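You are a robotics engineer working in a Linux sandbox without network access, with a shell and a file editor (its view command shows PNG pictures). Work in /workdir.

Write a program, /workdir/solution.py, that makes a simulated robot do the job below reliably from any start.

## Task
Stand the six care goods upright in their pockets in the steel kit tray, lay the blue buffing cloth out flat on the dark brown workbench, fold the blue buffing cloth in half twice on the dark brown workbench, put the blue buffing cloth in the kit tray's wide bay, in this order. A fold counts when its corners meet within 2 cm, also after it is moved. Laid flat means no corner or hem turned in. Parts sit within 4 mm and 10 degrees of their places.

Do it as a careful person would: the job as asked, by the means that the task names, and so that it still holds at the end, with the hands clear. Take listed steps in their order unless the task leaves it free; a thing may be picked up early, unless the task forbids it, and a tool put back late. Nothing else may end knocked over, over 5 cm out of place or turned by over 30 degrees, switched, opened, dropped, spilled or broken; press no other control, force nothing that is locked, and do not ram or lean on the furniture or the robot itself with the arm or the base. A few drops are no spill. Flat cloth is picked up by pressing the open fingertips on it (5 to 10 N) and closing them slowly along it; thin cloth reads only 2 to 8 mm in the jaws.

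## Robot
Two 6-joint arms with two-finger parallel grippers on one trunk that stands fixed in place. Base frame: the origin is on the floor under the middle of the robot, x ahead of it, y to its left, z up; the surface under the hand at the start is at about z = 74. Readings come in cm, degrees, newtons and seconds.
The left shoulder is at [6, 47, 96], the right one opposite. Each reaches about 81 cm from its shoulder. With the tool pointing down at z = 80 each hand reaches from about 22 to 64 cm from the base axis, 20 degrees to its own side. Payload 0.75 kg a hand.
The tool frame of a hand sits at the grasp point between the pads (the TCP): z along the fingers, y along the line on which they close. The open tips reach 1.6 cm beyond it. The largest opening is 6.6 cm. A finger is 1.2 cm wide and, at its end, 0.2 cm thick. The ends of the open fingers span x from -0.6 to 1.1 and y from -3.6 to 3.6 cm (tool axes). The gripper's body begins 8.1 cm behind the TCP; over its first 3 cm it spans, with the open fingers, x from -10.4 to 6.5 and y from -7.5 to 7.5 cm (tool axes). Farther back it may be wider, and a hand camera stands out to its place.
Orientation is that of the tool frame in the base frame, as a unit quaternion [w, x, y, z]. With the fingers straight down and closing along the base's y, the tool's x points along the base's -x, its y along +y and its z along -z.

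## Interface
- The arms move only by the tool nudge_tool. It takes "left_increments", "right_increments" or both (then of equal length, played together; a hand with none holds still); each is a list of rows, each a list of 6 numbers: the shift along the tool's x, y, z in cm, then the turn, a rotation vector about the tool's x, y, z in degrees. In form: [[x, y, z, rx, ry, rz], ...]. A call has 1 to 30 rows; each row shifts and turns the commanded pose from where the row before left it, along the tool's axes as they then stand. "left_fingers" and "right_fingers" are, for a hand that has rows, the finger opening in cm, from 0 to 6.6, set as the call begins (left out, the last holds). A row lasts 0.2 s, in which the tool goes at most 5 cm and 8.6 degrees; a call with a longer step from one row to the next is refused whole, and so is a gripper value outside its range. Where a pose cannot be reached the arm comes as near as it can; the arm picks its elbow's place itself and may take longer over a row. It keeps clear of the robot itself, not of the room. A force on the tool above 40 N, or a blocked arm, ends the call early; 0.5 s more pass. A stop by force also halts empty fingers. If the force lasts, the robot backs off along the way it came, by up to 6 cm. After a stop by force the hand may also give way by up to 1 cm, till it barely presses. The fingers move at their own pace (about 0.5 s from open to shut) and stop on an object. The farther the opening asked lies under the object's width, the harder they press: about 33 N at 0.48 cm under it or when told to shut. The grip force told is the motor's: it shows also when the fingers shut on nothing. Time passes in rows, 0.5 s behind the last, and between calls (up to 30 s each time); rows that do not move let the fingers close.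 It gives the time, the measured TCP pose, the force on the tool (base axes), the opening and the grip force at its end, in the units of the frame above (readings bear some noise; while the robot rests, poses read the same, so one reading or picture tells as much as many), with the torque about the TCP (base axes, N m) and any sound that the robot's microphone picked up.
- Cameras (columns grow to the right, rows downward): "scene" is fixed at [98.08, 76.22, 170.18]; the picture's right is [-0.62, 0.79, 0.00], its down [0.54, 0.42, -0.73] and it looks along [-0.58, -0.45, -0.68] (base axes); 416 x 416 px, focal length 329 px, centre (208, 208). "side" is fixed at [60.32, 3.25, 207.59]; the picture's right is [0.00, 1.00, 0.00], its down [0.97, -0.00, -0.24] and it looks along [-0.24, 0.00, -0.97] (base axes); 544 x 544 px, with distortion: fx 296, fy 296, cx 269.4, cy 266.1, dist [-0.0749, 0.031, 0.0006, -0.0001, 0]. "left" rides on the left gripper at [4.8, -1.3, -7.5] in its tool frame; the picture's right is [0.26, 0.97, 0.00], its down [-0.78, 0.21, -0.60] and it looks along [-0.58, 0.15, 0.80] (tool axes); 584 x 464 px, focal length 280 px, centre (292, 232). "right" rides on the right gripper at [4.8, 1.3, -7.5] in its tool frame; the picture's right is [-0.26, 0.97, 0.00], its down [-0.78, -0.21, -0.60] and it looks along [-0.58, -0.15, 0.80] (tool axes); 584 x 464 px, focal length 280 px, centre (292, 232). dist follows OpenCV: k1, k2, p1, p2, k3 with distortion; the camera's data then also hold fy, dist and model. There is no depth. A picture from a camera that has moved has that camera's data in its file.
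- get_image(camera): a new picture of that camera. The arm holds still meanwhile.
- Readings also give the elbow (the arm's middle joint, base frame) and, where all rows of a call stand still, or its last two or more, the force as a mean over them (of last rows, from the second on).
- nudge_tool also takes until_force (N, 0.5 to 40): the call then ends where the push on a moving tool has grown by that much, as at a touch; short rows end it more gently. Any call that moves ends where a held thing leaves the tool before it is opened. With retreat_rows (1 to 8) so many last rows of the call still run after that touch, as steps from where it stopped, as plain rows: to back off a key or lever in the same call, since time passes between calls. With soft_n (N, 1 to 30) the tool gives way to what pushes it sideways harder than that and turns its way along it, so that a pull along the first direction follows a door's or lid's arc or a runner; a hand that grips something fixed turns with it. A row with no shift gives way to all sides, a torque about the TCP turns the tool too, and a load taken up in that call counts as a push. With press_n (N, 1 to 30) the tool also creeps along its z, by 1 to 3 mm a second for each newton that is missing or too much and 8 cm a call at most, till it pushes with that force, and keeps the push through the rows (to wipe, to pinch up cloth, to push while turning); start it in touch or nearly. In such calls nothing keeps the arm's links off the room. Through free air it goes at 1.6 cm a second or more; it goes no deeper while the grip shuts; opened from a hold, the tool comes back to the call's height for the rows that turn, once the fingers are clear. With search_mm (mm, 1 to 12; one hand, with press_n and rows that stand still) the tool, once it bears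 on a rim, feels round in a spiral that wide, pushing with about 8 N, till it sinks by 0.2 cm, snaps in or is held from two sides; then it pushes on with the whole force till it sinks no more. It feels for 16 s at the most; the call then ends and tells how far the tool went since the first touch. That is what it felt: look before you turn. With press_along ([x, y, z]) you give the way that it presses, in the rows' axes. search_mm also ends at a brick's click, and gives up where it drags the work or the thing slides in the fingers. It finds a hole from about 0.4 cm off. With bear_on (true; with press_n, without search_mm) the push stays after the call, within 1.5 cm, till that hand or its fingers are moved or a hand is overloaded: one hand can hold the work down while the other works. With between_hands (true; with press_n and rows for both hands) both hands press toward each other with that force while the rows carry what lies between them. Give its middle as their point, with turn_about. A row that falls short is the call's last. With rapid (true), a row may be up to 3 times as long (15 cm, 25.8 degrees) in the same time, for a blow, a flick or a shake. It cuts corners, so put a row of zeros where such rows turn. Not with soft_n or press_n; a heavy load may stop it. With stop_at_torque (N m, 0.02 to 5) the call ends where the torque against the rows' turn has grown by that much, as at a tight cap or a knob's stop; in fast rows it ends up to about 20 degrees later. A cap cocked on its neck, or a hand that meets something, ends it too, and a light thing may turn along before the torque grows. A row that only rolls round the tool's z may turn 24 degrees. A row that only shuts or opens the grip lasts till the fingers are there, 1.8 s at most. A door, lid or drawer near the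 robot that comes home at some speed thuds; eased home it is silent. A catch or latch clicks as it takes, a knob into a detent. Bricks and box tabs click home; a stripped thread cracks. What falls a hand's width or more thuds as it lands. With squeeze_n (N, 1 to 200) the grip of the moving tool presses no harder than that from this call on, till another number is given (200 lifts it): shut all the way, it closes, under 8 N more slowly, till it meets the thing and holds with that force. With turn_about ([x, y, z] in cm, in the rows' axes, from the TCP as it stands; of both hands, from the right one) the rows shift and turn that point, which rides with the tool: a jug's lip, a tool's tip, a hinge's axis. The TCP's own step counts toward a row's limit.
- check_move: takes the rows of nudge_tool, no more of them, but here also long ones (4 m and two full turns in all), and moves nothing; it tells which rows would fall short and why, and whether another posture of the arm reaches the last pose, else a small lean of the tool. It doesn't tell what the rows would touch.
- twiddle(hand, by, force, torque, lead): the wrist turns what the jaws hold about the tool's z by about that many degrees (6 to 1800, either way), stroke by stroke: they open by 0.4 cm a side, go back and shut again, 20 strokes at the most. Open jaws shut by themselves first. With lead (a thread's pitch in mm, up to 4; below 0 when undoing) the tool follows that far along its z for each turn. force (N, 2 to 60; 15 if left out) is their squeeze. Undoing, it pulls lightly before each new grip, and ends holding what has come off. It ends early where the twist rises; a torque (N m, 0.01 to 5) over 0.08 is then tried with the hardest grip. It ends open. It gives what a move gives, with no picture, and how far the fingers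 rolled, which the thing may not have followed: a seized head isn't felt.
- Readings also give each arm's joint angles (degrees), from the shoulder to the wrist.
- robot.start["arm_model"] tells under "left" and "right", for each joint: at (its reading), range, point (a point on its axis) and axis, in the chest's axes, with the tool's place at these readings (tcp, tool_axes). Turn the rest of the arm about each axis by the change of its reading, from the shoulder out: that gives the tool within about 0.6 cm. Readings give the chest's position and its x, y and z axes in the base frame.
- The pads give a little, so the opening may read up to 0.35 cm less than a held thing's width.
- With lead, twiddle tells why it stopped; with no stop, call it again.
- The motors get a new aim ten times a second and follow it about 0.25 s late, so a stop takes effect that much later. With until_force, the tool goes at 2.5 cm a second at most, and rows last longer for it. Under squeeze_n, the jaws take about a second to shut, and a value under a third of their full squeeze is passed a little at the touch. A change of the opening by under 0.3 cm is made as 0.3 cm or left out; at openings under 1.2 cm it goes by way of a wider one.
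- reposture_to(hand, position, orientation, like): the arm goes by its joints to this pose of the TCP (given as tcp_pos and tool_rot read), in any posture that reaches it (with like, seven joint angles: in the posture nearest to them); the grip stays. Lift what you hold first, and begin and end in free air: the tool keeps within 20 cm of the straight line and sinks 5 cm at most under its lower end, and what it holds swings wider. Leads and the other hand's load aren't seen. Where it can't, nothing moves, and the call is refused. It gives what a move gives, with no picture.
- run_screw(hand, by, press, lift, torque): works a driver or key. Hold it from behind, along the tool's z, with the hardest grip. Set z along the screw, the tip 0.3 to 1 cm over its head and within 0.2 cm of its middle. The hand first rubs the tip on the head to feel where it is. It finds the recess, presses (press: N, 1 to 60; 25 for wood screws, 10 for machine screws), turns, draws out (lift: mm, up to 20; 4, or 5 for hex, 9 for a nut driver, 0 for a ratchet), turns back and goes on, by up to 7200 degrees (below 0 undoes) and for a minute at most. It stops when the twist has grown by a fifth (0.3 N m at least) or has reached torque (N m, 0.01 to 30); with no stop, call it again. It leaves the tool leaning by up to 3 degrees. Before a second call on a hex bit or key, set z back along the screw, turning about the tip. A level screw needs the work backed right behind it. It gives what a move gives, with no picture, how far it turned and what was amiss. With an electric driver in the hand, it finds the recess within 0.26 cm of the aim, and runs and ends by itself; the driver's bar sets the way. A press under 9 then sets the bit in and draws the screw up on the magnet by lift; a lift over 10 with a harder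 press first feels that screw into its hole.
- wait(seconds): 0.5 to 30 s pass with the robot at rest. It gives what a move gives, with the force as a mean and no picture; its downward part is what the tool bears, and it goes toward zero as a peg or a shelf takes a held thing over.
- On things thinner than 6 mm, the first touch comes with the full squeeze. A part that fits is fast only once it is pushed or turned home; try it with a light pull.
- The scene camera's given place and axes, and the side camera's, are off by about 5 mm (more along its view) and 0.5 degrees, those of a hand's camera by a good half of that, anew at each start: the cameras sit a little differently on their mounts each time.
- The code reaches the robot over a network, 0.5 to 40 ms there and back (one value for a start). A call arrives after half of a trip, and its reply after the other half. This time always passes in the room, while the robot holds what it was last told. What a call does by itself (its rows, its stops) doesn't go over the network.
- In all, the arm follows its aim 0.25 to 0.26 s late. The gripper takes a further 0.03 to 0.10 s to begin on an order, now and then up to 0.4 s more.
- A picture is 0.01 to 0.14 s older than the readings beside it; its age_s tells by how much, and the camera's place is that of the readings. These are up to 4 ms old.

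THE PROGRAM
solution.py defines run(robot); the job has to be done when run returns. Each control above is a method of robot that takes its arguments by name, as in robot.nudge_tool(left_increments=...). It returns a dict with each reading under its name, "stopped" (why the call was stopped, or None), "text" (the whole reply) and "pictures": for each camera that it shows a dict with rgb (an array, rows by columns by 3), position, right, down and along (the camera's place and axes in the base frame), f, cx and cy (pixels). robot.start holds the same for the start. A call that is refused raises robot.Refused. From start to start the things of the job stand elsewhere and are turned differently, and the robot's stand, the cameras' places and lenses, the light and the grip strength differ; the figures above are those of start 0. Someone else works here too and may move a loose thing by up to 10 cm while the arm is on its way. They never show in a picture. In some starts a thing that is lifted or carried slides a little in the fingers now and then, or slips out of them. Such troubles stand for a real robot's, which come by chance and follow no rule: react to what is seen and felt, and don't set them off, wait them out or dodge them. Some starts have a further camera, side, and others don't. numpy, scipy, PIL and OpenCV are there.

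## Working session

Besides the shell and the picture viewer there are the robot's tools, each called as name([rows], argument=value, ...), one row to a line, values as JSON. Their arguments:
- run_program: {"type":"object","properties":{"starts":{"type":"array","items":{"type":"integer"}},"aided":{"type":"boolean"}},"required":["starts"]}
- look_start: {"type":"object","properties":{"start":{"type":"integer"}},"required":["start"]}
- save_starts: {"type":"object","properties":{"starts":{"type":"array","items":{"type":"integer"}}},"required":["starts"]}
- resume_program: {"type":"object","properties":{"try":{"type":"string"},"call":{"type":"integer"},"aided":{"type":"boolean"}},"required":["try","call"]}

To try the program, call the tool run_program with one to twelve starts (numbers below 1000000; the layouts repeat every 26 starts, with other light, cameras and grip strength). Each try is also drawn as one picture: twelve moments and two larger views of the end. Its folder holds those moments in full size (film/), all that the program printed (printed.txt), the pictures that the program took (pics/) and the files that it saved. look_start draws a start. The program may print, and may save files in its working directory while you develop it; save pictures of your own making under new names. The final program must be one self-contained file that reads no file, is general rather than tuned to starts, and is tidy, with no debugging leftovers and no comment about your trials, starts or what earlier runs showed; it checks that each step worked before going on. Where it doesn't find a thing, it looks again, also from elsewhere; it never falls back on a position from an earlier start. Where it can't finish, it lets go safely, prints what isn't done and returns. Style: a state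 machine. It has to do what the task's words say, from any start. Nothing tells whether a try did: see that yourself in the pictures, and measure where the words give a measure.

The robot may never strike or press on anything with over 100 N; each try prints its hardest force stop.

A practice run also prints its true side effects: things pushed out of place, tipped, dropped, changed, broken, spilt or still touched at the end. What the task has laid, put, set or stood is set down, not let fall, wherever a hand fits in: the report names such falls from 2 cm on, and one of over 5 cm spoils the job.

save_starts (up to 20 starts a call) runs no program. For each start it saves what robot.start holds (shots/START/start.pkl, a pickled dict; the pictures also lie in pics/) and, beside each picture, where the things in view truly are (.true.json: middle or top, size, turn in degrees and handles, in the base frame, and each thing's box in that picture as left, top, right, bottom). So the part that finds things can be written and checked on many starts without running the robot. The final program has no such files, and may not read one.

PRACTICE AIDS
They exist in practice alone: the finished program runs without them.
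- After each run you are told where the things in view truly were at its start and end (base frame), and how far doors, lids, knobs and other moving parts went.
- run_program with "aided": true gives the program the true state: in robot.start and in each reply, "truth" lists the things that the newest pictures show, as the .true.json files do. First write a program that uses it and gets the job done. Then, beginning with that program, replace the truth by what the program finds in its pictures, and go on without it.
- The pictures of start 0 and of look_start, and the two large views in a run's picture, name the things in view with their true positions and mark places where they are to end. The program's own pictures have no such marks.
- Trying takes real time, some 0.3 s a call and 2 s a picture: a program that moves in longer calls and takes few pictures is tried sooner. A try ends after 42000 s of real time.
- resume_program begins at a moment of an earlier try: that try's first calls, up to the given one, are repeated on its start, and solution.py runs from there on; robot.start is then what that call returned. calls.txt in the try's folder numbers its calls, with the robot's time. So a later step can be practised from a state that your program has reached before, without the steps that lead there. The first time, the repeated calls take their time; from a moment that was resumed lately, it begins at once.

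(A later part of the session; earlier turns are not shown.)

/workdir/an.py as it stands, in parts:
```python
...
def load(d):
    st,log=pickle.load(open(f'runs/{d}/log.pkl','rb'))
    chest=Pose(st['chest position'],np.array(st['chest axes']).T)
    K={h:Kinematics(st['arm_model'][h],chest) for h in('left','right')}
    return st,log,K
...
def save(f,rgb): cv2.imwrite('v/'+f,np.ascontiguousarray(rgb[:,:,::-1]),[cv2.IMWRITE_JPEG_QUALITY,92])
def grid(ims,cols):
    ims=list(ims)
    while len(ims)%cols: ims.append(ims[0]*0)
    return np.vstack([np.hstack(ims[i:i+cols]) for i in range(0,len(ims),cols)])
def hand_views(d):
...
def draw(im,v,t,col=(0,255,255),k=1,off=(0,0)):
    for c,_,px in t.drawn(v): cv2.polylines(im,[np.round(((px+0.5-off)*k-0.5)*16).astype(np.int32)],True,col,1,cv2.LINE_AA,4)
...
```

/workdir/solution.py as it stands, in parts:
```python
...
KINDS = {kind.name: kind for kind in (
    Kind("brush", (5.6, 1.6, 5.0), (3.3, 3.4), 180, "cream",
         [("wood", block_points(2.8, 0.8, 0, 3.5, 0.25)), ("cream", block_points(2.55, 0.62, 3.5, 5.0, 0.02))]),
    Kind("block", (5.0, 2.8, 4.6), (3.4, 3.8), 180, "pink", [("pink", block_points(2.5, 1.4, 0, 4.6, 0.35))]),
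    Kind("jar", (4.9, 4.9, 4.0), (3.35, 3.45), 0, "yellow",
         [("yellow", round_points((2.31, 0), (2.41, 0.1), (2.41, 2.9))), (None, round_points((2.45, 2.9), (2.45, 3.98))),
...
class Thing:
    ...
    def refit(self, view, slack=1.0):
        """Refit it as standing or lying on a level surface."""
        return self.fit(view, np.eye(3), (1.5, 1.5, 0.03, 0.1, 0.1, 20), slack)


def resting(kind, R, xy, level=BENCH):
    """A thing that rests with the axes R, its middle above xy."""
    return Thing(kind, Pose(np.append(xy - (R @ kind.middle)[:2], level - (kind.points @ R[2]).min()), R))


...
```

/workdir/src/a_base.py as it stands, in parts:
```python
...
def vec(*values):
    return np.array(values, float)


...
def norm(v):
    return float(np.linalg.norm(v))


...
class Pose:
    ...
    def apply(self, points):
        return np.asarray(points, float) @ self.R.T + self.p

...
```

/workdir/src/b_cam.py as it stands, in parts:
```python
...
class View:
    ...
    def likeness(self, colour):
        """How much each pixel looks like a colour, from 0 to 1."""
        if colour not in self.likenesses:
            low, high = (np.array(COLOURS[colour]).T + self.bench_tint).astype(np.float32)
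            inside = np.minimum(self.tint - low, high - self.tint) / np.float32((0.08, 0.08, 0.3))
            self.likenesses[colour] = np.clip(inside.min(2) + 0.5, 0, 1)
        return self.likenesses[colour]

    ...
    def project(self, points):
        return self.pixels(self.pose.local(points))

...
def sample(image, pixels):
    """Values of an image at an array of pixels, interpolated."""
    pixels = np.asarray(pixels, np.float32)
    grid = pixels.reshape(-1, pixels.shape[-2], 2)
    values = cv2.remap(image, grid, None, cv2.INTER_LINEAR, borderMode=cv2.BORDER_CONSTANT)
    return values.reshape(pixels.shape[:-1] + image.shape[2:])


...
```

```bash
cd /workdir && for s in 7 0; do echo == $s; grep -v "held 0\.[89]\|close look\|at grasp\|tray share 0.9\|tray share 1" runs/011_start$s/out.txt | cut -c1-150 | tail -n +7; done
```

```text
== 7
[38 92s] PLAN bar left lean 0 askew 0 width 2.2 pocket 4 [58.46 36.61 77.1 ] -> [36.51 35.75 74.4 ] cost 0.4
[45 100s]   gripped 2.49 0.1 [-0.03  0.05  0.06  0.16  0.03  0.58]
[51 108s]   ABOVE 12 [-14.78  14.78   0.  ] [ 0.17  0.26  0.17  0.07 -0.03  0.37]
[52 109s]   DIP [ 0.11  0.16 -0.1   0.22 -0.24  0.14] [ 0.  -0.5  4.9]
[53 110s]   WALL [ 0.36  0.4   0.02 -0.07 -0.86  0.43] [-4.7 -0.3  2. ]
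[55 114s]   UPRIGHT [ 0.43  0.48 -0.01  3.67  0.23 -0.43] [ 2.  -0.8 -2. ]
[56 116s]   HOME [ 0.06 -0.1   0.16] [-2.5  0.6 10.7]
[60 119s]   TRUE [([58.8, 30.7, 77.1], 55.0, 0), ([36.7, 35.7, 77.5], 88.0, 0)]
[60 119s] PLAN bar left lean 0 askew 0 width 2.2 pocket 3 [59.07 30.97 77.1 ] -> [36.6  39.57 74.4 ] cost 0.5
[67 126s]   gripped 2.51 0.1 [ 0.   -0.03 -0.15  0.29 -0.03  0.41]
[73 134s]   ABOVE 12 [-14.78  14.78   0.  ] [ 0.08  0.11  0.01  0.21 -0.24  0.34]
[74 135s]   DIP [ 0.17  0.11 -0.13  0.35 -0.44  0.12] [0.7 1.5 4.5]
[75 136s]   WALL [ 0.36  0.54 -0.11  0.32 -0.8   0.5 ] [-4.6 -1.2  2.7]
[77 140s]   UPRIGHT [ 0.34  0.42 -0.29  4.   -0.35 -0.89] [ 2.8 -2.2 -1.7]
[78 142s]   HOME [ 0.1  -0.06  0.29] [-4.9  1.9 15.3]
[82 145s]   TRUE [([37.1, 39.6, 77.5], -2.0, 0), ([36.9, 35.8, 77.5], 88.0, 0)]
[82 145s] PLAN bottle left lean 0 askew 0 width 3.2 pocket 5 [57.82 21.87 78.4 ] -> [25.8  37.91 74.4 ] cost 0.3
[89 153s]   gripped 3.52 0.1 [-0.02  0.13  0.03  0.37  0.08 -0.03]
[93 160s]   tray share 0.75 65 [ 0.39 -0.22 -0.07 -0.28  0.86  0.44]
[95 162s]   ABOVE 24 [-9.93  9.93  0.  ] [ 0.78  0.02  0.07 -0.08  0.69  0.02]
[96 164s]   DIP [-0.01  0.04  0.1   0.07  0.08  0.1 ] [-1.5 -0.8  0.6]
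[97 165s]   WALL [ 0.2   0.27  0.08  0.12 -0.6   0.4 ] [-3.1 -2.  -0.1]
[99 168s]   UPRIGHT [ 0.07  0.24 -0.02  0.18  0.4  -0.52] [ 2.3  0.2 -2. ]
[100 169s]   HOME [-0.01  0.03  0.02] [-0.9  2.7 15.2]
[103 172s]   TRUE [([26.3, 38.3, 78.8], -10.0, 0)]
[103 172s] PLAN brush left lean 0 askew 0 width 1.6 pocket 0 [45.44  5.26 76.5 ] -> [45.09 37.47 74.4 ] cost 4.9
[111 180s]   gripped 2.07 0.0 [ 0.09  0.22 -0.11  0.3   0.    0.22]
[115 187s]   tray share 0.56 88 [-0.57 -0.14 -0.01  0.15  0.18  1.02]
[117 189s]   tray share 0.89 78 [-0.75 -0.12 -0.05 -0.1   0.02  1.15]
[117 189s]   ABOVE 12 [-15.06   5.97   0.  ] [ 0.09 -0.46  0.29  1.28  0.01 -1.48]
[118 191s]   DIP [ 0.03  0.11  0.1  -0.1  -0.15  0.15] [-2.9 -0.3  1.6]
[119 192s]   WALL [ 0.25  0.23  0.01  0.31 -0.04  0.28] [ 2.9 -1.4 -1.4]
[121 195s]   tray share 0.54 65 [ 0.4  -0.17  0.51  0.16 -0.24 -0.71]
[121 195s]   UPRIGHT [ 0.2  -0.03  0.07 -1.1  -1.71  0.24] [-2.9 -0.5 -0.7]
[122 196s]   HOME [-0.05 -0.15 -0.08] [-2.7  0.3  1.2]
[126 199s]   TRUE [([45.7, 37.4, 76.9], 87.0, 0)]
[126 199s] PLAN block left lean 10 askew 0 width 5.0 pocket 1 [53.3  10.44 76.3 ] -> [40.87 37.56 74.4 ] cost 8.1
[132 205s] TROUBLE grip the block is not between the fingers
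[143 218s] block None 0.94 [60.27 12.72 76.31] 165 True
[143 218s] jar None 0.86 [65.94 22.88 76.  ] 0 True
[143 218s] PLAN block left lean 20 askew 0 width 2.8 pocket 1 [60.27 12.72 76.31] -> [40.87 37.56 74.4 ] cost 5.6
[150 229s]   gripped 3.06 0.1 [ 0.13 -0.02  0.    0.08 -0.16 -0.77]
[154 236s]   tray share 0.33 176 [-0.27 -0.16  0.71  1.03 -0.36  0.72]
[156 238s]   tray share 0.29 150 [-0.34 -0.09  0.19  0.04  0.54  0.52]
[156 238s]   ABOVE 12 [-12.04   6.74   0.  ] [ 0.22 -0.01  0.14 -0.21 -0.15  0.02]
[157 240s]   DIP [ 0.55  0.38 -0.78  0.27 -1.29 -0.9 ] [-0.7 -1.6 17.5]
[158 241s]   WALL [ 0.96  0.74 -0.86  1.02 -0.87  0.13] [ 3.9 -3.7  7.1]
[160 243s]   tray share 0.33 149 [-0.11 -0.29  0.42  0.5  -0.07  0.52]
[160 243s]   UPRIGHT [ 0.63  0.76 -1.1  -0.25  0.92 -0.45] [-4.4 -0.9 17.6]
[162 244s]   tray share 0.25 154 [ 0.22 -0.18  0.43  0.43  0.6   0.4 ]
[164 247s]   tray share 0.30 149 [-0.43 -0.38  0.09  0.13  0.19  0.57]
[164 247s]   ABOVE 12 [-12.04   6.74   0.  ] [ 0.18 -0.07  0.02  0.34  0.01 -0.32]
[165 248s]   DIP [ 0.75  0.58 -0.78  0.37 -1.16 -0.11] [-6.5 -3.8 17.7]
[166 250s]   WALL [ 0.99  0.66 -0.83  0.9  -1.01  0.41] [ 4.1 -4.4  6.7]
[168 252s]   tray share 0.15 151 [ 0.2   0.4   0.41  0.14  0.07 -1.49]
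[168 252s]   UPRIGHT [  0.89   0.64  -0.89  -0.26 -10.71   0.74] [-3.5 -0.3 13. ]
[170 254s]   tray share 0.30 151 [-0.33  0.21 -0.21 -1.06 -0.43 -0.95]
[172 256s]   tray share 0.21 179 [-0.43 -0.11  0.24 -0.22 -1.11 -1.02]
[172 256s]   ABOVE 12 [12.04 -6.74  0.  ] [ 0.04 -0.18  0.11 -0.32  0.04  0.67]
[173 257s]   DIP [-0.15 -0.15 -0.38 -0.41 -0.18  0.34] [-2.7  3.5 12.1]
[174 258s]   WALL [-0.06  0.21 -0.27  0.15 -0.5  -0.38] [-4.2  2.   5.7]
[176 261s]   tray share 0.32 147 [-0.4   0.02 -0.19 -0.97 -0.4  -0.79]
[176 261s]   UPRIGHT [ 0.3   0.55 -1.07  1.47 -1.21 -0.48] [-1.4  1.5 14.4]
[178 262s]   tray share 0.32 148 [-0.34 -0.09 -0.19 -0.9  -0.32 -0.76]
[180 264s]   tray share 0.21 132 [ 0.19  0.19  0.26 -0.34  0.14 -1.36]
[180 264s]   ABOVE 12 [-12.04  -6.74   0.  ] [ 0.12 -0.09  0.12  0.14 -0.61  0.14]
[181 266s]   DIP [ 0.05  0.41 -0.6   1.09 -0.38 -0.48] [-1.5  2.8 15.9]
[182 267s]   WALL [-0.16  0.84 -0.58  1.25 -0.24 -0.49] [4.7 1.8 4.5]
[184 270s]   tray share 0.35 144 [-0.2   0.19 -0.1  -1.    0.25 -0.82]
[184 270s]   UPRIGHT [ 0.07  0.8  -1.04  0.01  0.03 -0.15] [-4.3  2.3 19.7]
[186 271s]   tray share 0.33 144 [-0.35 -0.03 -0.18 -0.87 -0.81 -0.83]
[188 273s]   tray share 0.19 176 [-0.31 -0.07  0.2  -0.24 -1.14 -1.09]
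[188 273s]   ABOVE 12 [12.04 -6.74  0.  ] [ 0.07 -0.11  0.09 -0.21  0.23  0.33]
[189 274s]   DIP [ 0.01  0.02 -0.35 -0.12 -0.18  0.38] [-1.8  2.8 12.2]
[190 275s]   WALL [-0.28 -0.09 -0.33 -0.4  -0.36 -0.53] [-5.7  3.6  9.1]
[192 278s]   tray share 0.27 130 [-0.33  0.23 -0.13 -0.95  0.04 -0.69]
[192 278s]   UPRIGHT [ 0.26  0.55 -1.08  1.5  -1.14  0.03] [-2.   0.8 14.1]
[194 279s]   tray share 0.30 144 [-0.2   0.06 -0.44 -1.44 -0.24 -0.91]
[194 279s] TROUBLE seat the block does not go into its pocket
[196 279s] real 331.72628259658813
== 0
[38 89s] PLAN block left lean 0 askew 0 width 2.8 pocket 1 [56.95 37.52 76.31] -> [44.25 38.28 74.4 ] cost 2.9
[45 97s]   gripped 3.02 0.0 [-0.02  0.07 -0.35  0.09  0.04 -0.07]
[51 103s]   ABOVE 12 [-12.04   6.74   0.  ] [-0.15 -0.18  0.13 -0.2   0.21  0.1 ]
[52 104s]   DIP [-0.16 -0.05  0.18 -0.15  0.1  -0.37] [0.4 0.  0.6]
[53 106s]   WALL [ 0.15  0.14 -0.01  0.27 -0.04 -0.07] [ 2.6 -1.7 -1.5]
[55 108s]   UPRIGHT [ 0.42  0.28  0.11 -0.32 -3.67  0.4 ] [-1.8  1.1  0.1]
[56 110s]   HOME [-0.04 -0.11  0.11] [-4.1  0.7  8.3]
[60 113s]   TRUE [([42.7, 38.4, 76.7], 91.0, 0)]
[60 113s] PLAN bar left lean 0 askew 0 width 2.2 pocket 4 [56.29 23.72 77.1 ] -> [39.99 36.23 74.4 ] cost 0.2
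[67 121s]   gripped 2.13 18.4 [-0.18 -0.09 -0.21 -0.08  0.23  1.  ]
[73 128s]   ABOVE 12 [-14.78  14.78   0.  ] [-0.02 -0.22  0.18  0.09  0.38 -0.43]
[74 130s]   DIP [-0.11 -0.14  0.26 -0.24  0.08 -0.37] [-0.3  0.2  1.9]
[75 131s]   WALL [ 0.27  0.21 -0.16  0.69 -0.1   0.09] [ 3.6 -1.7 -0.9]
[77 135s]   UPRIGHT [0.24 0.53 0.11 3.29 0.07 0.48] [-0.4  0.4  0.1]
[78 136s]   HOME [-0.   -0.14  0.16] [-3.8  0.9 13.5]
[82 139s]   TRUE [([55.3, 13.3, 77.1], 36.0, 0), ([38.1, 36.5, 77.5], -88.0, 0)]
[82 139s] PLAN bar left lean 10 askew 0 width 2.2 pocket 3 [56.76 13.5  77.1 ] -> [39.87 40.04 74.4 ] cost 2.0
[89 146s]   gripped 2.26 0.0 [ 0.06  0.05  0.39 -0.07  0.04  0.66]
[95 155s]   ABOVE 12 [-14.78 -14.78   0.  ] [ 0.27 -0.24  0.29  0.68 -0.37 -0.41]
[96 157s]   DIP [ 0.13 -0.14 -0.09  0.57 -0.15 -0.19] [-4.7  4.  12.8]
[97 158s]   WALL [-0.16  0.12 -0.14  0.37 -0.01 -0.16] [ 2.4 -0.6 -1.9]
[99 162s]   UPRIGHT [-0.3   0.2  -0.05  1.59 -1.08  1.18] [-2.   0.2  0.1]
[100 163s]   HOME [-0.05  0.19  0.18] [-4.3  2.9 17. ]
[104 166s]   TRUE [([37.7, 40.7, 77.5], 3.0, 0), ([37.8, 36.8, 77.5], -87.0, 0)]
[104 166s] PLAN brush left lean 40 askew 0 width 5.6 pocket None [72.14 31.3  76.5 ] -> [34.  5. 74.] cost 7.4
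[111 175s]   gripped 5.51 19.6 [-0.1   0.18 -0.19 -0.14  0.27 -0.5 ]
[113 176s]   held 0.69 0.98 [0.27 0.03 0.05 0.15 0.73 0.33] 5.51
[116 184s]   held 0.67 0.99 [-0.01 -0.    0.03 -0.39 -0.17  0.06] 5.51
[122 190s]   set down [34.35  4.8  74.03] [-2.1  4.4  6.9]
[126 193s]   TRUE [([32.8, 4.8, 76.5], 79.0, 0)]
[126 193s] PLAN brush left lean 0 askew 0 width 1.6 pocket 0 [34.32  4.8  76.5 ] -> [48.47 38.42 74.4 ] cost 6.9
[133 202s]   gripped 1.73 0.0 [-0.01 -0.28  0.07 -0.23 -1.13 -0.18]
[137 209s]   tray share 0.12 51 [-0.41 -0.03  0.56 -0.6   0.17  1.37]
[139 211s]   tray share 0.11 56 [ 0.19 -0.14  0.08 -0.73 -0.76 -0.37]
[139 211s]   ABOVE 12 [15.06 -5.97  0.  ] [-0.31 -0.27  0.07 -1.74  0.33 -0.47]
[140 213s]   DIP [-0.42 -0.07 -0.17 -0.43  0.42 -0.11] [ 0.   0.4 11.5]
[141 214s]   WALL [-0.32  0.01 -0.17 -0.01  0.34 -0.36] [-2.9  0.6  3.2]
[143 217s]   tray share 0.49 40 [ 0.74 -0.12  0.12  0.16 -0.3  -0.95]
[143 217s]   UPRIGHT [-0.07  0.43 -0.93  2.59  1.71 -0.37] [-0.9 -0.9  8.5]
[145 218s]   tray share 0.62 26 [ 0.61  0.01  0.17  0.2  -0.32 -0.69]
[147 220s]   tray share 0.38 24 [ 0.17  0.04  0.2  -0.42 -0.26 -0.58]
[147 220s]   ABOVE 11 [15.06 -5.97  0.  ] [-0.18 -0.41  0.87 -1.21 -2.39 -1.01]
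[148 222s]   DIP [-0.3   0.01 -0.35 -0.33  0.06 -0.06] [-5.   1.4  6.8]
[149 223s]   WALL [-0.5   0.07 -0.33  0.17  0.37 -0.24] [-4.   1.5  5.6]
[151 226s]   tray share 0.69 32 [ 0.19 -0.18 -0.07  0.06 -0.19 -0.61]
[151 226s]   UPRIGHT [ 0.08  0.63 -0.98  2.09  1.87  0.58] [-1.8 -0.5  9.7]
[153 228s]   tray share 0.74 35 [ 0.02 -0.23  0.05 -0.38 -0.04 -0.18]
[155 230s]   tray share 0.76 58 [ 0.14 -0.4  -0.19 -0.05  0.43  0.16]
[155 230s]   ABOVE 12 [15.06  5.97  0.  ] [ 0.33 -0.33  0.21 -1.68 -0.03 -0.14]
[156 231s]   DIP [ 0.12 -0.08 -0.06 -0.29 -0.26 -0.16] [ 1.7 -1.   7.2]
[157 232s]   WALL [ 0.34 -0.2   0.02 -0.48 -0.08  0.54] [-4.1 -1.7  0.7]
[159 235s]   UPRIGHT [ 0.35 -0.17  0.16  0.04  0.05  0.41] [ 1.9 -1.6 -0.7]
[160 237s]   HOME [-0.06  0.02 -0.13] [ 0.7 -0.3  2.4]
[164 240s]   TRUE [([46.3, 39.3, 76.9], 93.0, 0)]
[164 240s] PLAN bottle left lean 35 askew 0 width 3.2 pocket None [72.47 24.58 78.4 ] -> [34.  5. 74.] cost 2.9
[172 250s]   gripped 3.1 6.0 [-0.04 -0.06  0.05 -0.09  0.37  0.12]
[177 258s]   held 0.70 0.96 [ 0.21 -0.02  0.3   0.76  0.1  -0.34] 2.98
[182 263s]   set down [34.31  4.71 74.06] [-2.   2.7  7.5]
[186 266s]   TRUE [([32.8, 4.7, 78.4], 79.0, 0)]
[186 266s] PLAN bottle left lean 0 askew 0 width 3.2 pocket 5 [34.27  4.75 78.4 ] -> [29.18 37.78 74.4 ] cost 0.3
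[193 274s]   gripped 3.4 0.1 [ 0.08 -0.16  0.31  0.1   0.03  0.27]
[197 281s]   tray share 0.40 60 [-0.1  -0.18  0.23  0.05 -0.59 -0.09]
[199 283s]   tray share 0.41 64 [ 0.14 -0.22  0.09 -0.11 -0.39 -0.41]
[199 283s]   ABOVE 24 [-9.93  9.93  0.  ] [ 0.12 -0.12  0.25 -0.24 -0.34 -0.18]
[200 285s]   DIP [ 0.26 -0.1  -0.42  0.14 -0.52 -0.29] [-5.8  3.7 28.2]
[201 286s]   WALL [ 0.64  0.3  -0.34  0.27 -1.19  0.65] [-11.1  -0.5  27.3]
[203 288s]   tray share 0.75 71 [ 0.01 -0.45 -0.04 -0.03 -0.01 -1.16]
[203 288s]   UPRIGHT [ 0.    0.83 -0.87 12.82  5.22  1.12] [-7.6  3.9 21.3]
[205 291s]   tray share 0.88 50 [ 0.03 -0.02 -0.04  0.04  0.03 -0.01]
[207 293s]   ABOVE 24 [ 0.   14.04  0.  ] [-0.04 -0.15  0.07 -0.01  0.04 -0.22]
[208 295s]   DIP [ 0.04 -0.15  0.12  0.12  0.24 -0.36] [ 2.  -3.5  6.5]
[209 296s]   WALL [ 0.16 -0.21  0.18 -0.38 -0.15  0.33] [-3.1 -0.3  0.8]
[211 298s]   UPRIGHT [ 0.31 -0.14  0.06  0.05 -0.08 -0.21] [ 2.3  0.2 -1.5]
[212 300s]   HOME [0.03 0.18 0.04] [-1.9 -1.9 20.5]
[216 303s]   TRUE [([28.3, 38.5, 78.8], 72.0, 0)]
[216 303s] PLAN jar left lean 40 askew 0 width 4.9 pocket None [65.44  8.64 76.  ] -> [34.  5. 74.] cost 3.3
[223 312s]   gripped 4.77 15.2 [ 0.16  0.05 -0.13  0.22  0.24 -0.15]
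[232 323s]   set down [34.22  4.6  74.08] [-1.2  3.5  8.8]
[236 326s]   TRUE [([32.6, 4.7, 76.0], -47.0, 0)]
[236 326s] PLAN jar left lean 0 askew 0 width 4.9 pocket 2 [34.19  4.63 76.  ] -> [34.61 37.96 74.4 ] cost 6.1
[243 333s]   gripped 4.77 14.9 [ 0.05 -0.22  0.2  -0.14  0.01 -0.04]
[247 340s]   tray share 0.28 38 [-0.24 -0.29  0.05 -0.18  0.3  -0.61]
[249 342s]   tray share 0.21 36 [-0.32 -0.23 -0.1  -0.16 -0.12  0.42]
[249 342s]   ABOVE 24 [ 6.56 -6.56  0.  ] [-0.13 -0.02  0.29 -0.11  0.16  0.3 ]
[250 344s]   DIP [-0.45 -0.19 -0.35  0.07  0.6   0.25] [-4.   4.1 22.2]
[251 345s]   WALL [-0.85 -0.13 -0.28  0.17  0.53  0.01] [-3.3  5.5 16. ]
[253 347s]   tray share 0.26 38 [-0.35 -0.39  0.14 -0.12  0.31 -0.43]
[253 347s]   UPRIGHT [-0.45  0.22 -1.09  1.76 -1.13  0.3 ] [-3.4  2.3 18.4]
[255 348s]   tray share 0.20 35 [ 0.02 -0.22 -0.09 -0.15  0.2  -0.45]
[257 350s]   tray share 0.18 37 [-0.1  -0.21 -0.13 -0.14  0.09 -0.03]
[257 350s]   ABOVE 24 [ 6.56 -6.56  0.  ] [-0.17 -0.09  0.16 -0.02  0.15  0.29]
[258 352s]   DIP [-0.79  0.06 -0.14  0.4   1.09  0.32] [ 4.4  3.2 13.1]
[259 353s]   WALL [-0.59  0.06  0.2   0.18  0.52  0.13] [0.3 2.4 2.7]
[261 354s]   held 0.59 0.73 [ 0.48  0.05 -0.23  0.74  2.21 -0.1 ] 4.67
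[261 354s]   tray share 0.89 19 [ 0.17  0.19 -0.06 -0.04 -0.29 -1.44]
[261 354s]   UPRIGHT [-0.23 -0.25 -0.11 -0.47 -1.52  1.31] [ 4.2 -0.4 -1.1]
[262 357s] STOPPED nudge_tool stopped in row 5 (left hand): the force on the tool passed its limit at 46 N (the readings are from after the stop); the
[263 358s] TROUBLE seat stopped in row 5 (left hand): the force on the tool passed its limit at 46 N (the readings are from after the stop); the comma
[265 358s] real 415.2855043411255
```

```bash
cd /workdir && for s in 22 1; do echo == $s; grep "PLAN\|TROUBLE\|UPRIGHT\|HOME\|share 0.[0-7]\|STOP\|None 0" runs/011_start$s/out.txt | cut -c1-140 | tail -n +7; done
cat > t.py <<'E'
from an import *
L,V=hand_views('011_start7'); L0,V0=hand_views('011_start0'); L2,V2=hand_views('011_start22')
g=lambda V,n:[v for v in V if v.n==n][0].rgb
save('a.jpg',cv2.resize(grid([g(V,132),g(V,156),g(V0,139),g(V0,249),g(V0,261),V0[-2].rgb],3),None,fx=.8,fy=.8,interpolation=cv2.INTER_AREA))
E
python3 t.py
```

```text
== 22
[38 92s] PLAN bar left lean 0 askew 0 width 2.2 pocket 3 [53.9  34.39 77.1 ] -> [34.36 39.38 74.4 ] cost 0.4
[55 115s]   UPRIGHT [-0.26  0.45  0.04  0.1   0.41  0.37] [-1.2  0.7 -0.1]
[56 116s]   HOME [-0.    0.05  0.06] [-1.1 -0.6 12.9]
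[60 120s] PLAN jar left lean 0 askew 0 width 4.9 pocket 2 [48.65  7.09 76.  ] -> [28.93 37.78 74.4 ] cost 3.3
[62 123s] TROUBLE approach the jar is not where it was seen
[72 134s] brush None 0.92 [47.84 -1.6  76.5 ] 160 True
[72 134s] block None 0.96 [66.28 -3.42 76.3 ] 176 True
[72 134s] jar None 0.86 [48.41  7.28 76.  ] -10 True
[72 134s] bar None 0.96 [65.94 29.08 77.1 ] 77 True
[72 134s] bottle None 0.89 [67.51  9.67 78.4 ] 1 True
[72 134s] PLAN jar left lean 0 askew 0 width 4.9 pocket 2 [48.41  7.28 76.  ] -> [28.93 37.78 74.4 ] cost 3.0
[74 140s] TROUBLE approach the jar is not where it was seen
[84 151s] brush None 0.91 [47.91 -1.76 76.5 ] 159 True
[84 151s] block None 0.95 [66.45 -3.52 76.3 ] 176 True
[84 151s] jar None 0.87 [48.48  7.13 76.  ] -20 True
[84 151s] bar None 0.97 [65.94 29.05 77.1 ] 77 True
[84 151s] bottle None 0.88 [67.39  9.72 78.4 ] 3 True
[84 151s] PLAN jar left lean 0 askew 0 width 4.9 pocket 2 [48.48  7.13 76.  ] -> [28.93 37.78 74.4 ] cost 2.9
[86 157s] TROUBLE approach the jar is not where it was seen
[96 168s] brush None 0.92 [47.76 -1.52 76.5 ] 159 True
[96 168s] block None 0.95 [66.33 -3.33 76.3 ] 176 True
[96 168s] jar None 0.86 [48.34  7.33 76.  ] -16 True
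[96 168s] bar None 0.97 [65.84 29.   77.1 ] -13 True
[96 168s] bottle None 0.88 [67.57  9.88 78.4 ] 16 True
[96 168s] PLAN jar left lean 0 askew 0 width 4.9 pocket 2 [48.34  7.33 76.  ] -> [28.93 37.78 74.4 ] cost 2.9
[98 174s] TROUBLE approach the jar is not where it was seen
== 1
[40 98s] PLAN bottle left lean 0 askew 0 width 3.2 pocket 5 [59.24 34.67 78.4 ] -> [27.39 41.5  74.4 ] cost 0.2
[58 122s]   UPRIGHT [ 0.3   0.12 -0.16  0.03  0.12 -0.51] [ 2.1  0.1 -2.1]
[59 124s]   HOME [-0.14  0.1   0.  ] [-1.9  1.1 13.8]
[62 126s] PLAN brush left lean 0 askew 0 width 1.6 pocket 0 [59.93 27.03 76.5 ] -> [46.69 41.1  74.4 ] cost 5.2
[79 148s]   UPRIGHT [ 0.18  0.2  -0.03 -0.46  0.18  0.54] [-1.1  0.5  0.1]
[80 149s]   HOME [ 0.11 -0.23 -0.05] [0.3 0.7 3.7]
[84 152s] PLAN bar left lean 10 askew 0 width 2.2 pocket 4 [59.64 19.09 77.1 ] -> [38.1  39.36 74.4 ] cost 1.0
[101 175s]   UPRIGHT [-0.26  0.58 -0.1   3.12  0.67  0.51] [-1.3  0.4  0.2]
[102 177s]   HOME [ 0.04 -0.12  0.17] [-2.5  1.   8.1]
[106 180s] PLAN bar left lean 35 askew 0 width 2.2 pocket None [72.06 31.89 77.1 ] -> [58. 41. 74.] cost 4.7
[123 200s] PLAN bar left lean 0 askew 0 width 2.2 pocket 3 [58.21 41.06 77.1 ] -> [38.18 43.18 74.4 ] cost 0.5
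[140 220s]   UPRIGHT [ 0.32  0.42 -0.33  4.9  -0.5   0.19] [ 1.6 -1.4 -2.3]
[141 222s]   HOME [-0.03  0.1   0.28] [-3.   1.9 16.7]
[145 225s] PLAN jar left lean 30 askew 0 width 4.9 pocket None [62.41  8.17 76.  ] -> [44. 11. 74.] cost 2.6
[168 248s] PLAN jar left lean 0 askew 0 width 4.9 pocket 2 [44.22 10.78 76.  ] -> [32.82 41.39 74.4 ] cost 6.2
[185 268s]   UPRIGHT [-0.25 -0.07 -0.09  1.45  1.36  0.1 ] [ 2.1 -0.3 -1.3]
[186 269s]   HOME [ 0.06 -0.03  0.01] [-2.2 -0.1  6.3]
[190 272s] PLAN block left lean 44 askew 0 width 2.8 pocket None [75.22 37.96 76.3 ] -> [58. 41. 74.] cost 4.4
[208 293s] PLAN block left lean 0 askew 0 width 5.0 pocket 1 [58.22 40.94 76.3 ] -> [42.46 41.18 74.4 ] cost 5.9
[225 313s]   UPRIGHT [-0.23 -0.24  0.03 -0.29  0.31  0.45] [ 0.2  1.1 -1.3]
[226 315s]   HOME [0.07 0.09 0.07] [-2.7  0.5  9.3]
```

View /workdir/v/a.jpg

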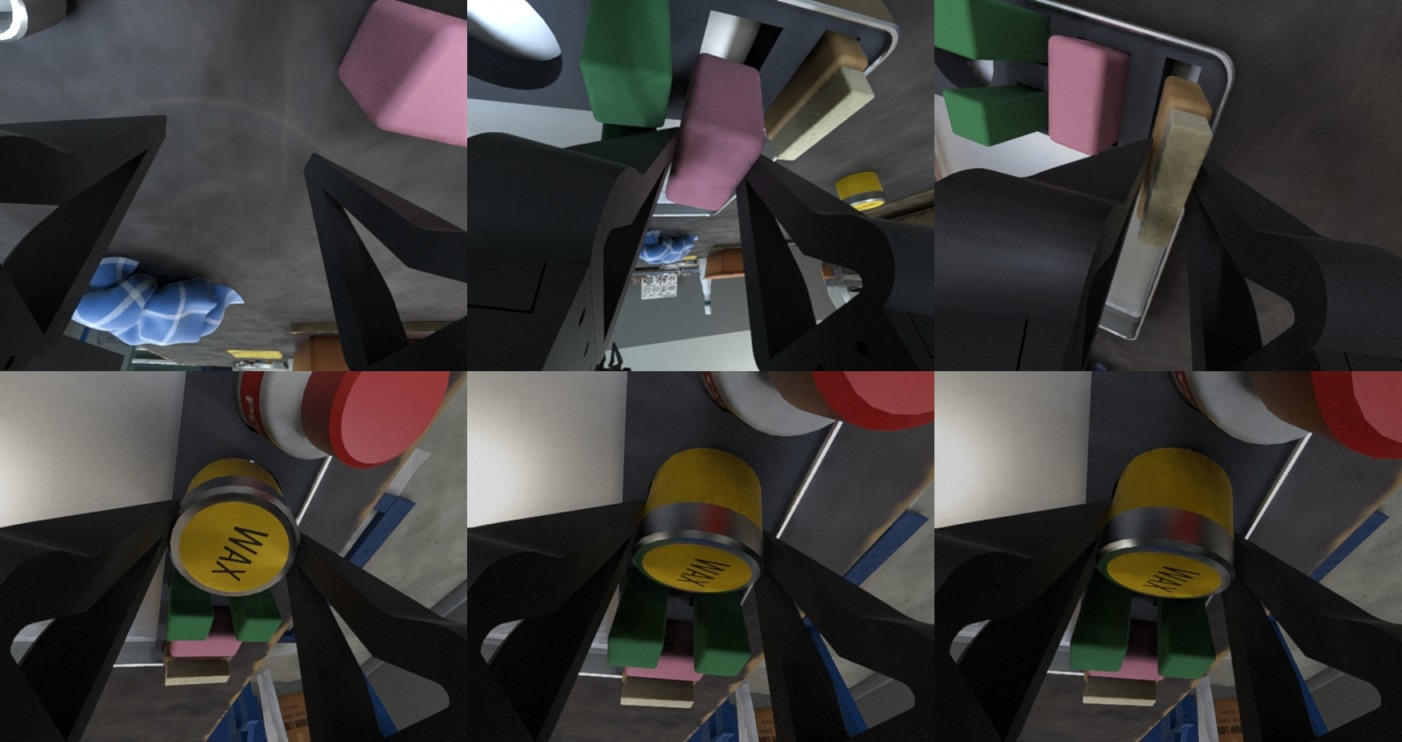

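```bash
cd /workdir && grep "close look" runs/011_start22/out.txt; cat > t.py <<'E'
from an import *
L2,V2=hand_views('011_start22'); v=[v for v in V2 if v.n==62][0]
t=resting(KINDS['jar'],np.eye(3),vec(48.65,7.09)).refit(v); print(t.score,t.sharpness)
im=v.rgb.copy(); draw(im,v,t); save('a.jpg',np.hstack([im,np.dstack([v.likeness('yellow')*255]*3).astype(np.uint8)]))
p=v.project(t.pose.apply([[1,1,4],[-1,1,4],[1,-1,4]])); print(sample(v.tint,p)-v.bench_tint, sample(v.smooth,p))
for d in ('011_start7','011_start0','011_start1','011_start22'):
    S=pickle.load(open(f'runs/{d}/log.pkl','rb'))['stops']; S=[s for s in S if s['side']=='left' and norm(s['force'])<7]
    e=np.array([s['q']-s['goal'] for s in S]); mv=np.array([np.abs(s['q']-s['before']) for s in S]); dr=np.array([s['drift'] for s in S])
    print(d,len(S),'give',S[-1]['give'].T.round(2).tolist())
    for name,m in (('big',mv>3),('mid',(mv>0.7)&(mv<=3)),('small',mv<=0.7)):
        print('  ',name,'sd',np.array([e[m[:,i],i].std() for i in range(6)]),'mean',np.array([e[m[:,i],i].mean() for i in range(6)]),'lead',np.array([(e*dr)[m[:,i],i].mean() for i in range(6)]))
E
python3 t.py
```

```text
[40 97s]   close look 0.97 [-0.15 -0.25  0.02 -0.02  0.04 -0.3 ] [0.97]
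[62 123s]   close look 0.08 [-0.    0.07 -0.   -0.    0.   -5.78] []
[74 140s]   close look 0.56 [-0.1   0.04  0.03 -0.02 -0.01 -6.75] [0.56]
[86 157s]   close look 0.46 [-0.16  0.18  0.03 -0.02 -0.03 -1.8 ] [0.46]
[98 174s]   close look 0.53 [-0.01 -0.03  0.03 -0.01 -0.03 -4.08] [0.53]
0.08494399448969343 0.0
[[-0.03 -0.86  1.02]
 [ 0.11 -0.84  0.24]
 [-0.02 -0.83  1.02]] [[261.77 252.27  96.25]
 [129.69 108.43  42.54]
 [262.4  250.56  98.93]]
011_start7 94 give [[0.0, 0.14, 0.17, 0.6, 0.47, -0.0], [0.28, 0.62, 0.61, 0.1, 0.16, 0.36]]
   big sd [0.16 0.33 0.52 0.23 0.27 0.25] mean [ 0.04  0.11 -0.1   0.18  0.06 -0.1 ] lead [-0.04 -0.05  0.01 -0.04  0.04 -0.04]
   mid sd [0.19 0.33 0.34 0.2  0.29 0.2 ] mean [-0.05  0.23 -0.19  0.19  0.15 -0.07] lead [-0.1  -0.16  0.15  0.07  0.1   0.06]
   small sd [0.2  0.19 0.27 0.14 0.22 0.24] mean [ 0.07  0.03 -0.25  0.12  0.1  -0.07] lead [-0.03  0.03  0.04  0.04 -0.02  0.03]
011_start0 142 give [[0.0, 0.14, 0.24, 0.76, 0.31, 0.0], [0.22, 0.67, 0.5, 0.22, 0.05, 0.31]]
   big sd [0.19 0.25 0.35 0.47 0.33 0.39] mean [-0.01  0.04  0.17 -0.3  -0.19  0.2 ] lead [ 0.01 -0.07 -0.02 -0.06  0.03 -0.06]
   mid sd [0.19 0.26 0.38 0.37 0.29 0.32] mean [-0.13  0.22  0.17 -0.22 -0.13  0.17] lead [-0.1  -0.1   0.13  0.1   0.1   0.08]
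   small sd [0.12 0.17 0.29 0.27 0.33 0.26] mean [ 0.01  0.08  0.07 -0.11 -0.14  0.1 ] lead [ 0.   -0.07  0.02  0.03  0.05  0.02]
011_start1 135 give [[0.0, 0.11, 0.22, 0.77, 0.43, 0.0], [0.21, 0.75, 0.51, 0.18, 0.21, 0.37]]
   big sd [0.19 0.26 0.42 0.33 0.29 0.38] mean [-0.05 -0.13  0.09  0.03  0.13 -0.29] lead [ 0.03 -0.05  0.02  0.    0.05 -0.03]
   mid sd [0.26 0.34 0.43 0.37 0.36 0.44] mean [-0.2  -0.01  0.11  0.04  0.1  -0.2 ] lead [-0.18 -0.21  0.2   0.16  0.07  0.17]
   small sd [0.19 0.21 0.39 0.27 0.34 0.42] mean [-0.02 -0.1   0.22 -0.04  0.04 -0.17] lead [-0.    0.01  0.08  0.07  0.04  0.14]
011_start22 40 give [[0.0, 0.17, 0.14, 0.37, 0.5, -0.0], [0.25, 0.74, 0.64, 0.21, 0.09, 0.35]]
   big sd [0.16 0.28 0.29 0.19 0.24 0.23] mean [ 0.13  0.03 -0.1  -0.09  0.08  0.03] lead [ 0.04 -0.12 -0.1   0.01  0.04 -0.04]
   mid sd [0.   0.21 0.23 0.03 0.13 0.  ] mean [-0.39  0.15 -0.11 -0.25  0.01 -0.02] lead [-0.39 -0.01  0.21  0.11  0.09 -0.02]
   small sd [0.03 0.15 0.25 0.16 0.2  0.38] mean [ 0.03 -0.03  0.02 -0.23  0.    0.1 ] lead [ 0.01  0.02 -0.06  0.1   0.09  0.17]
```

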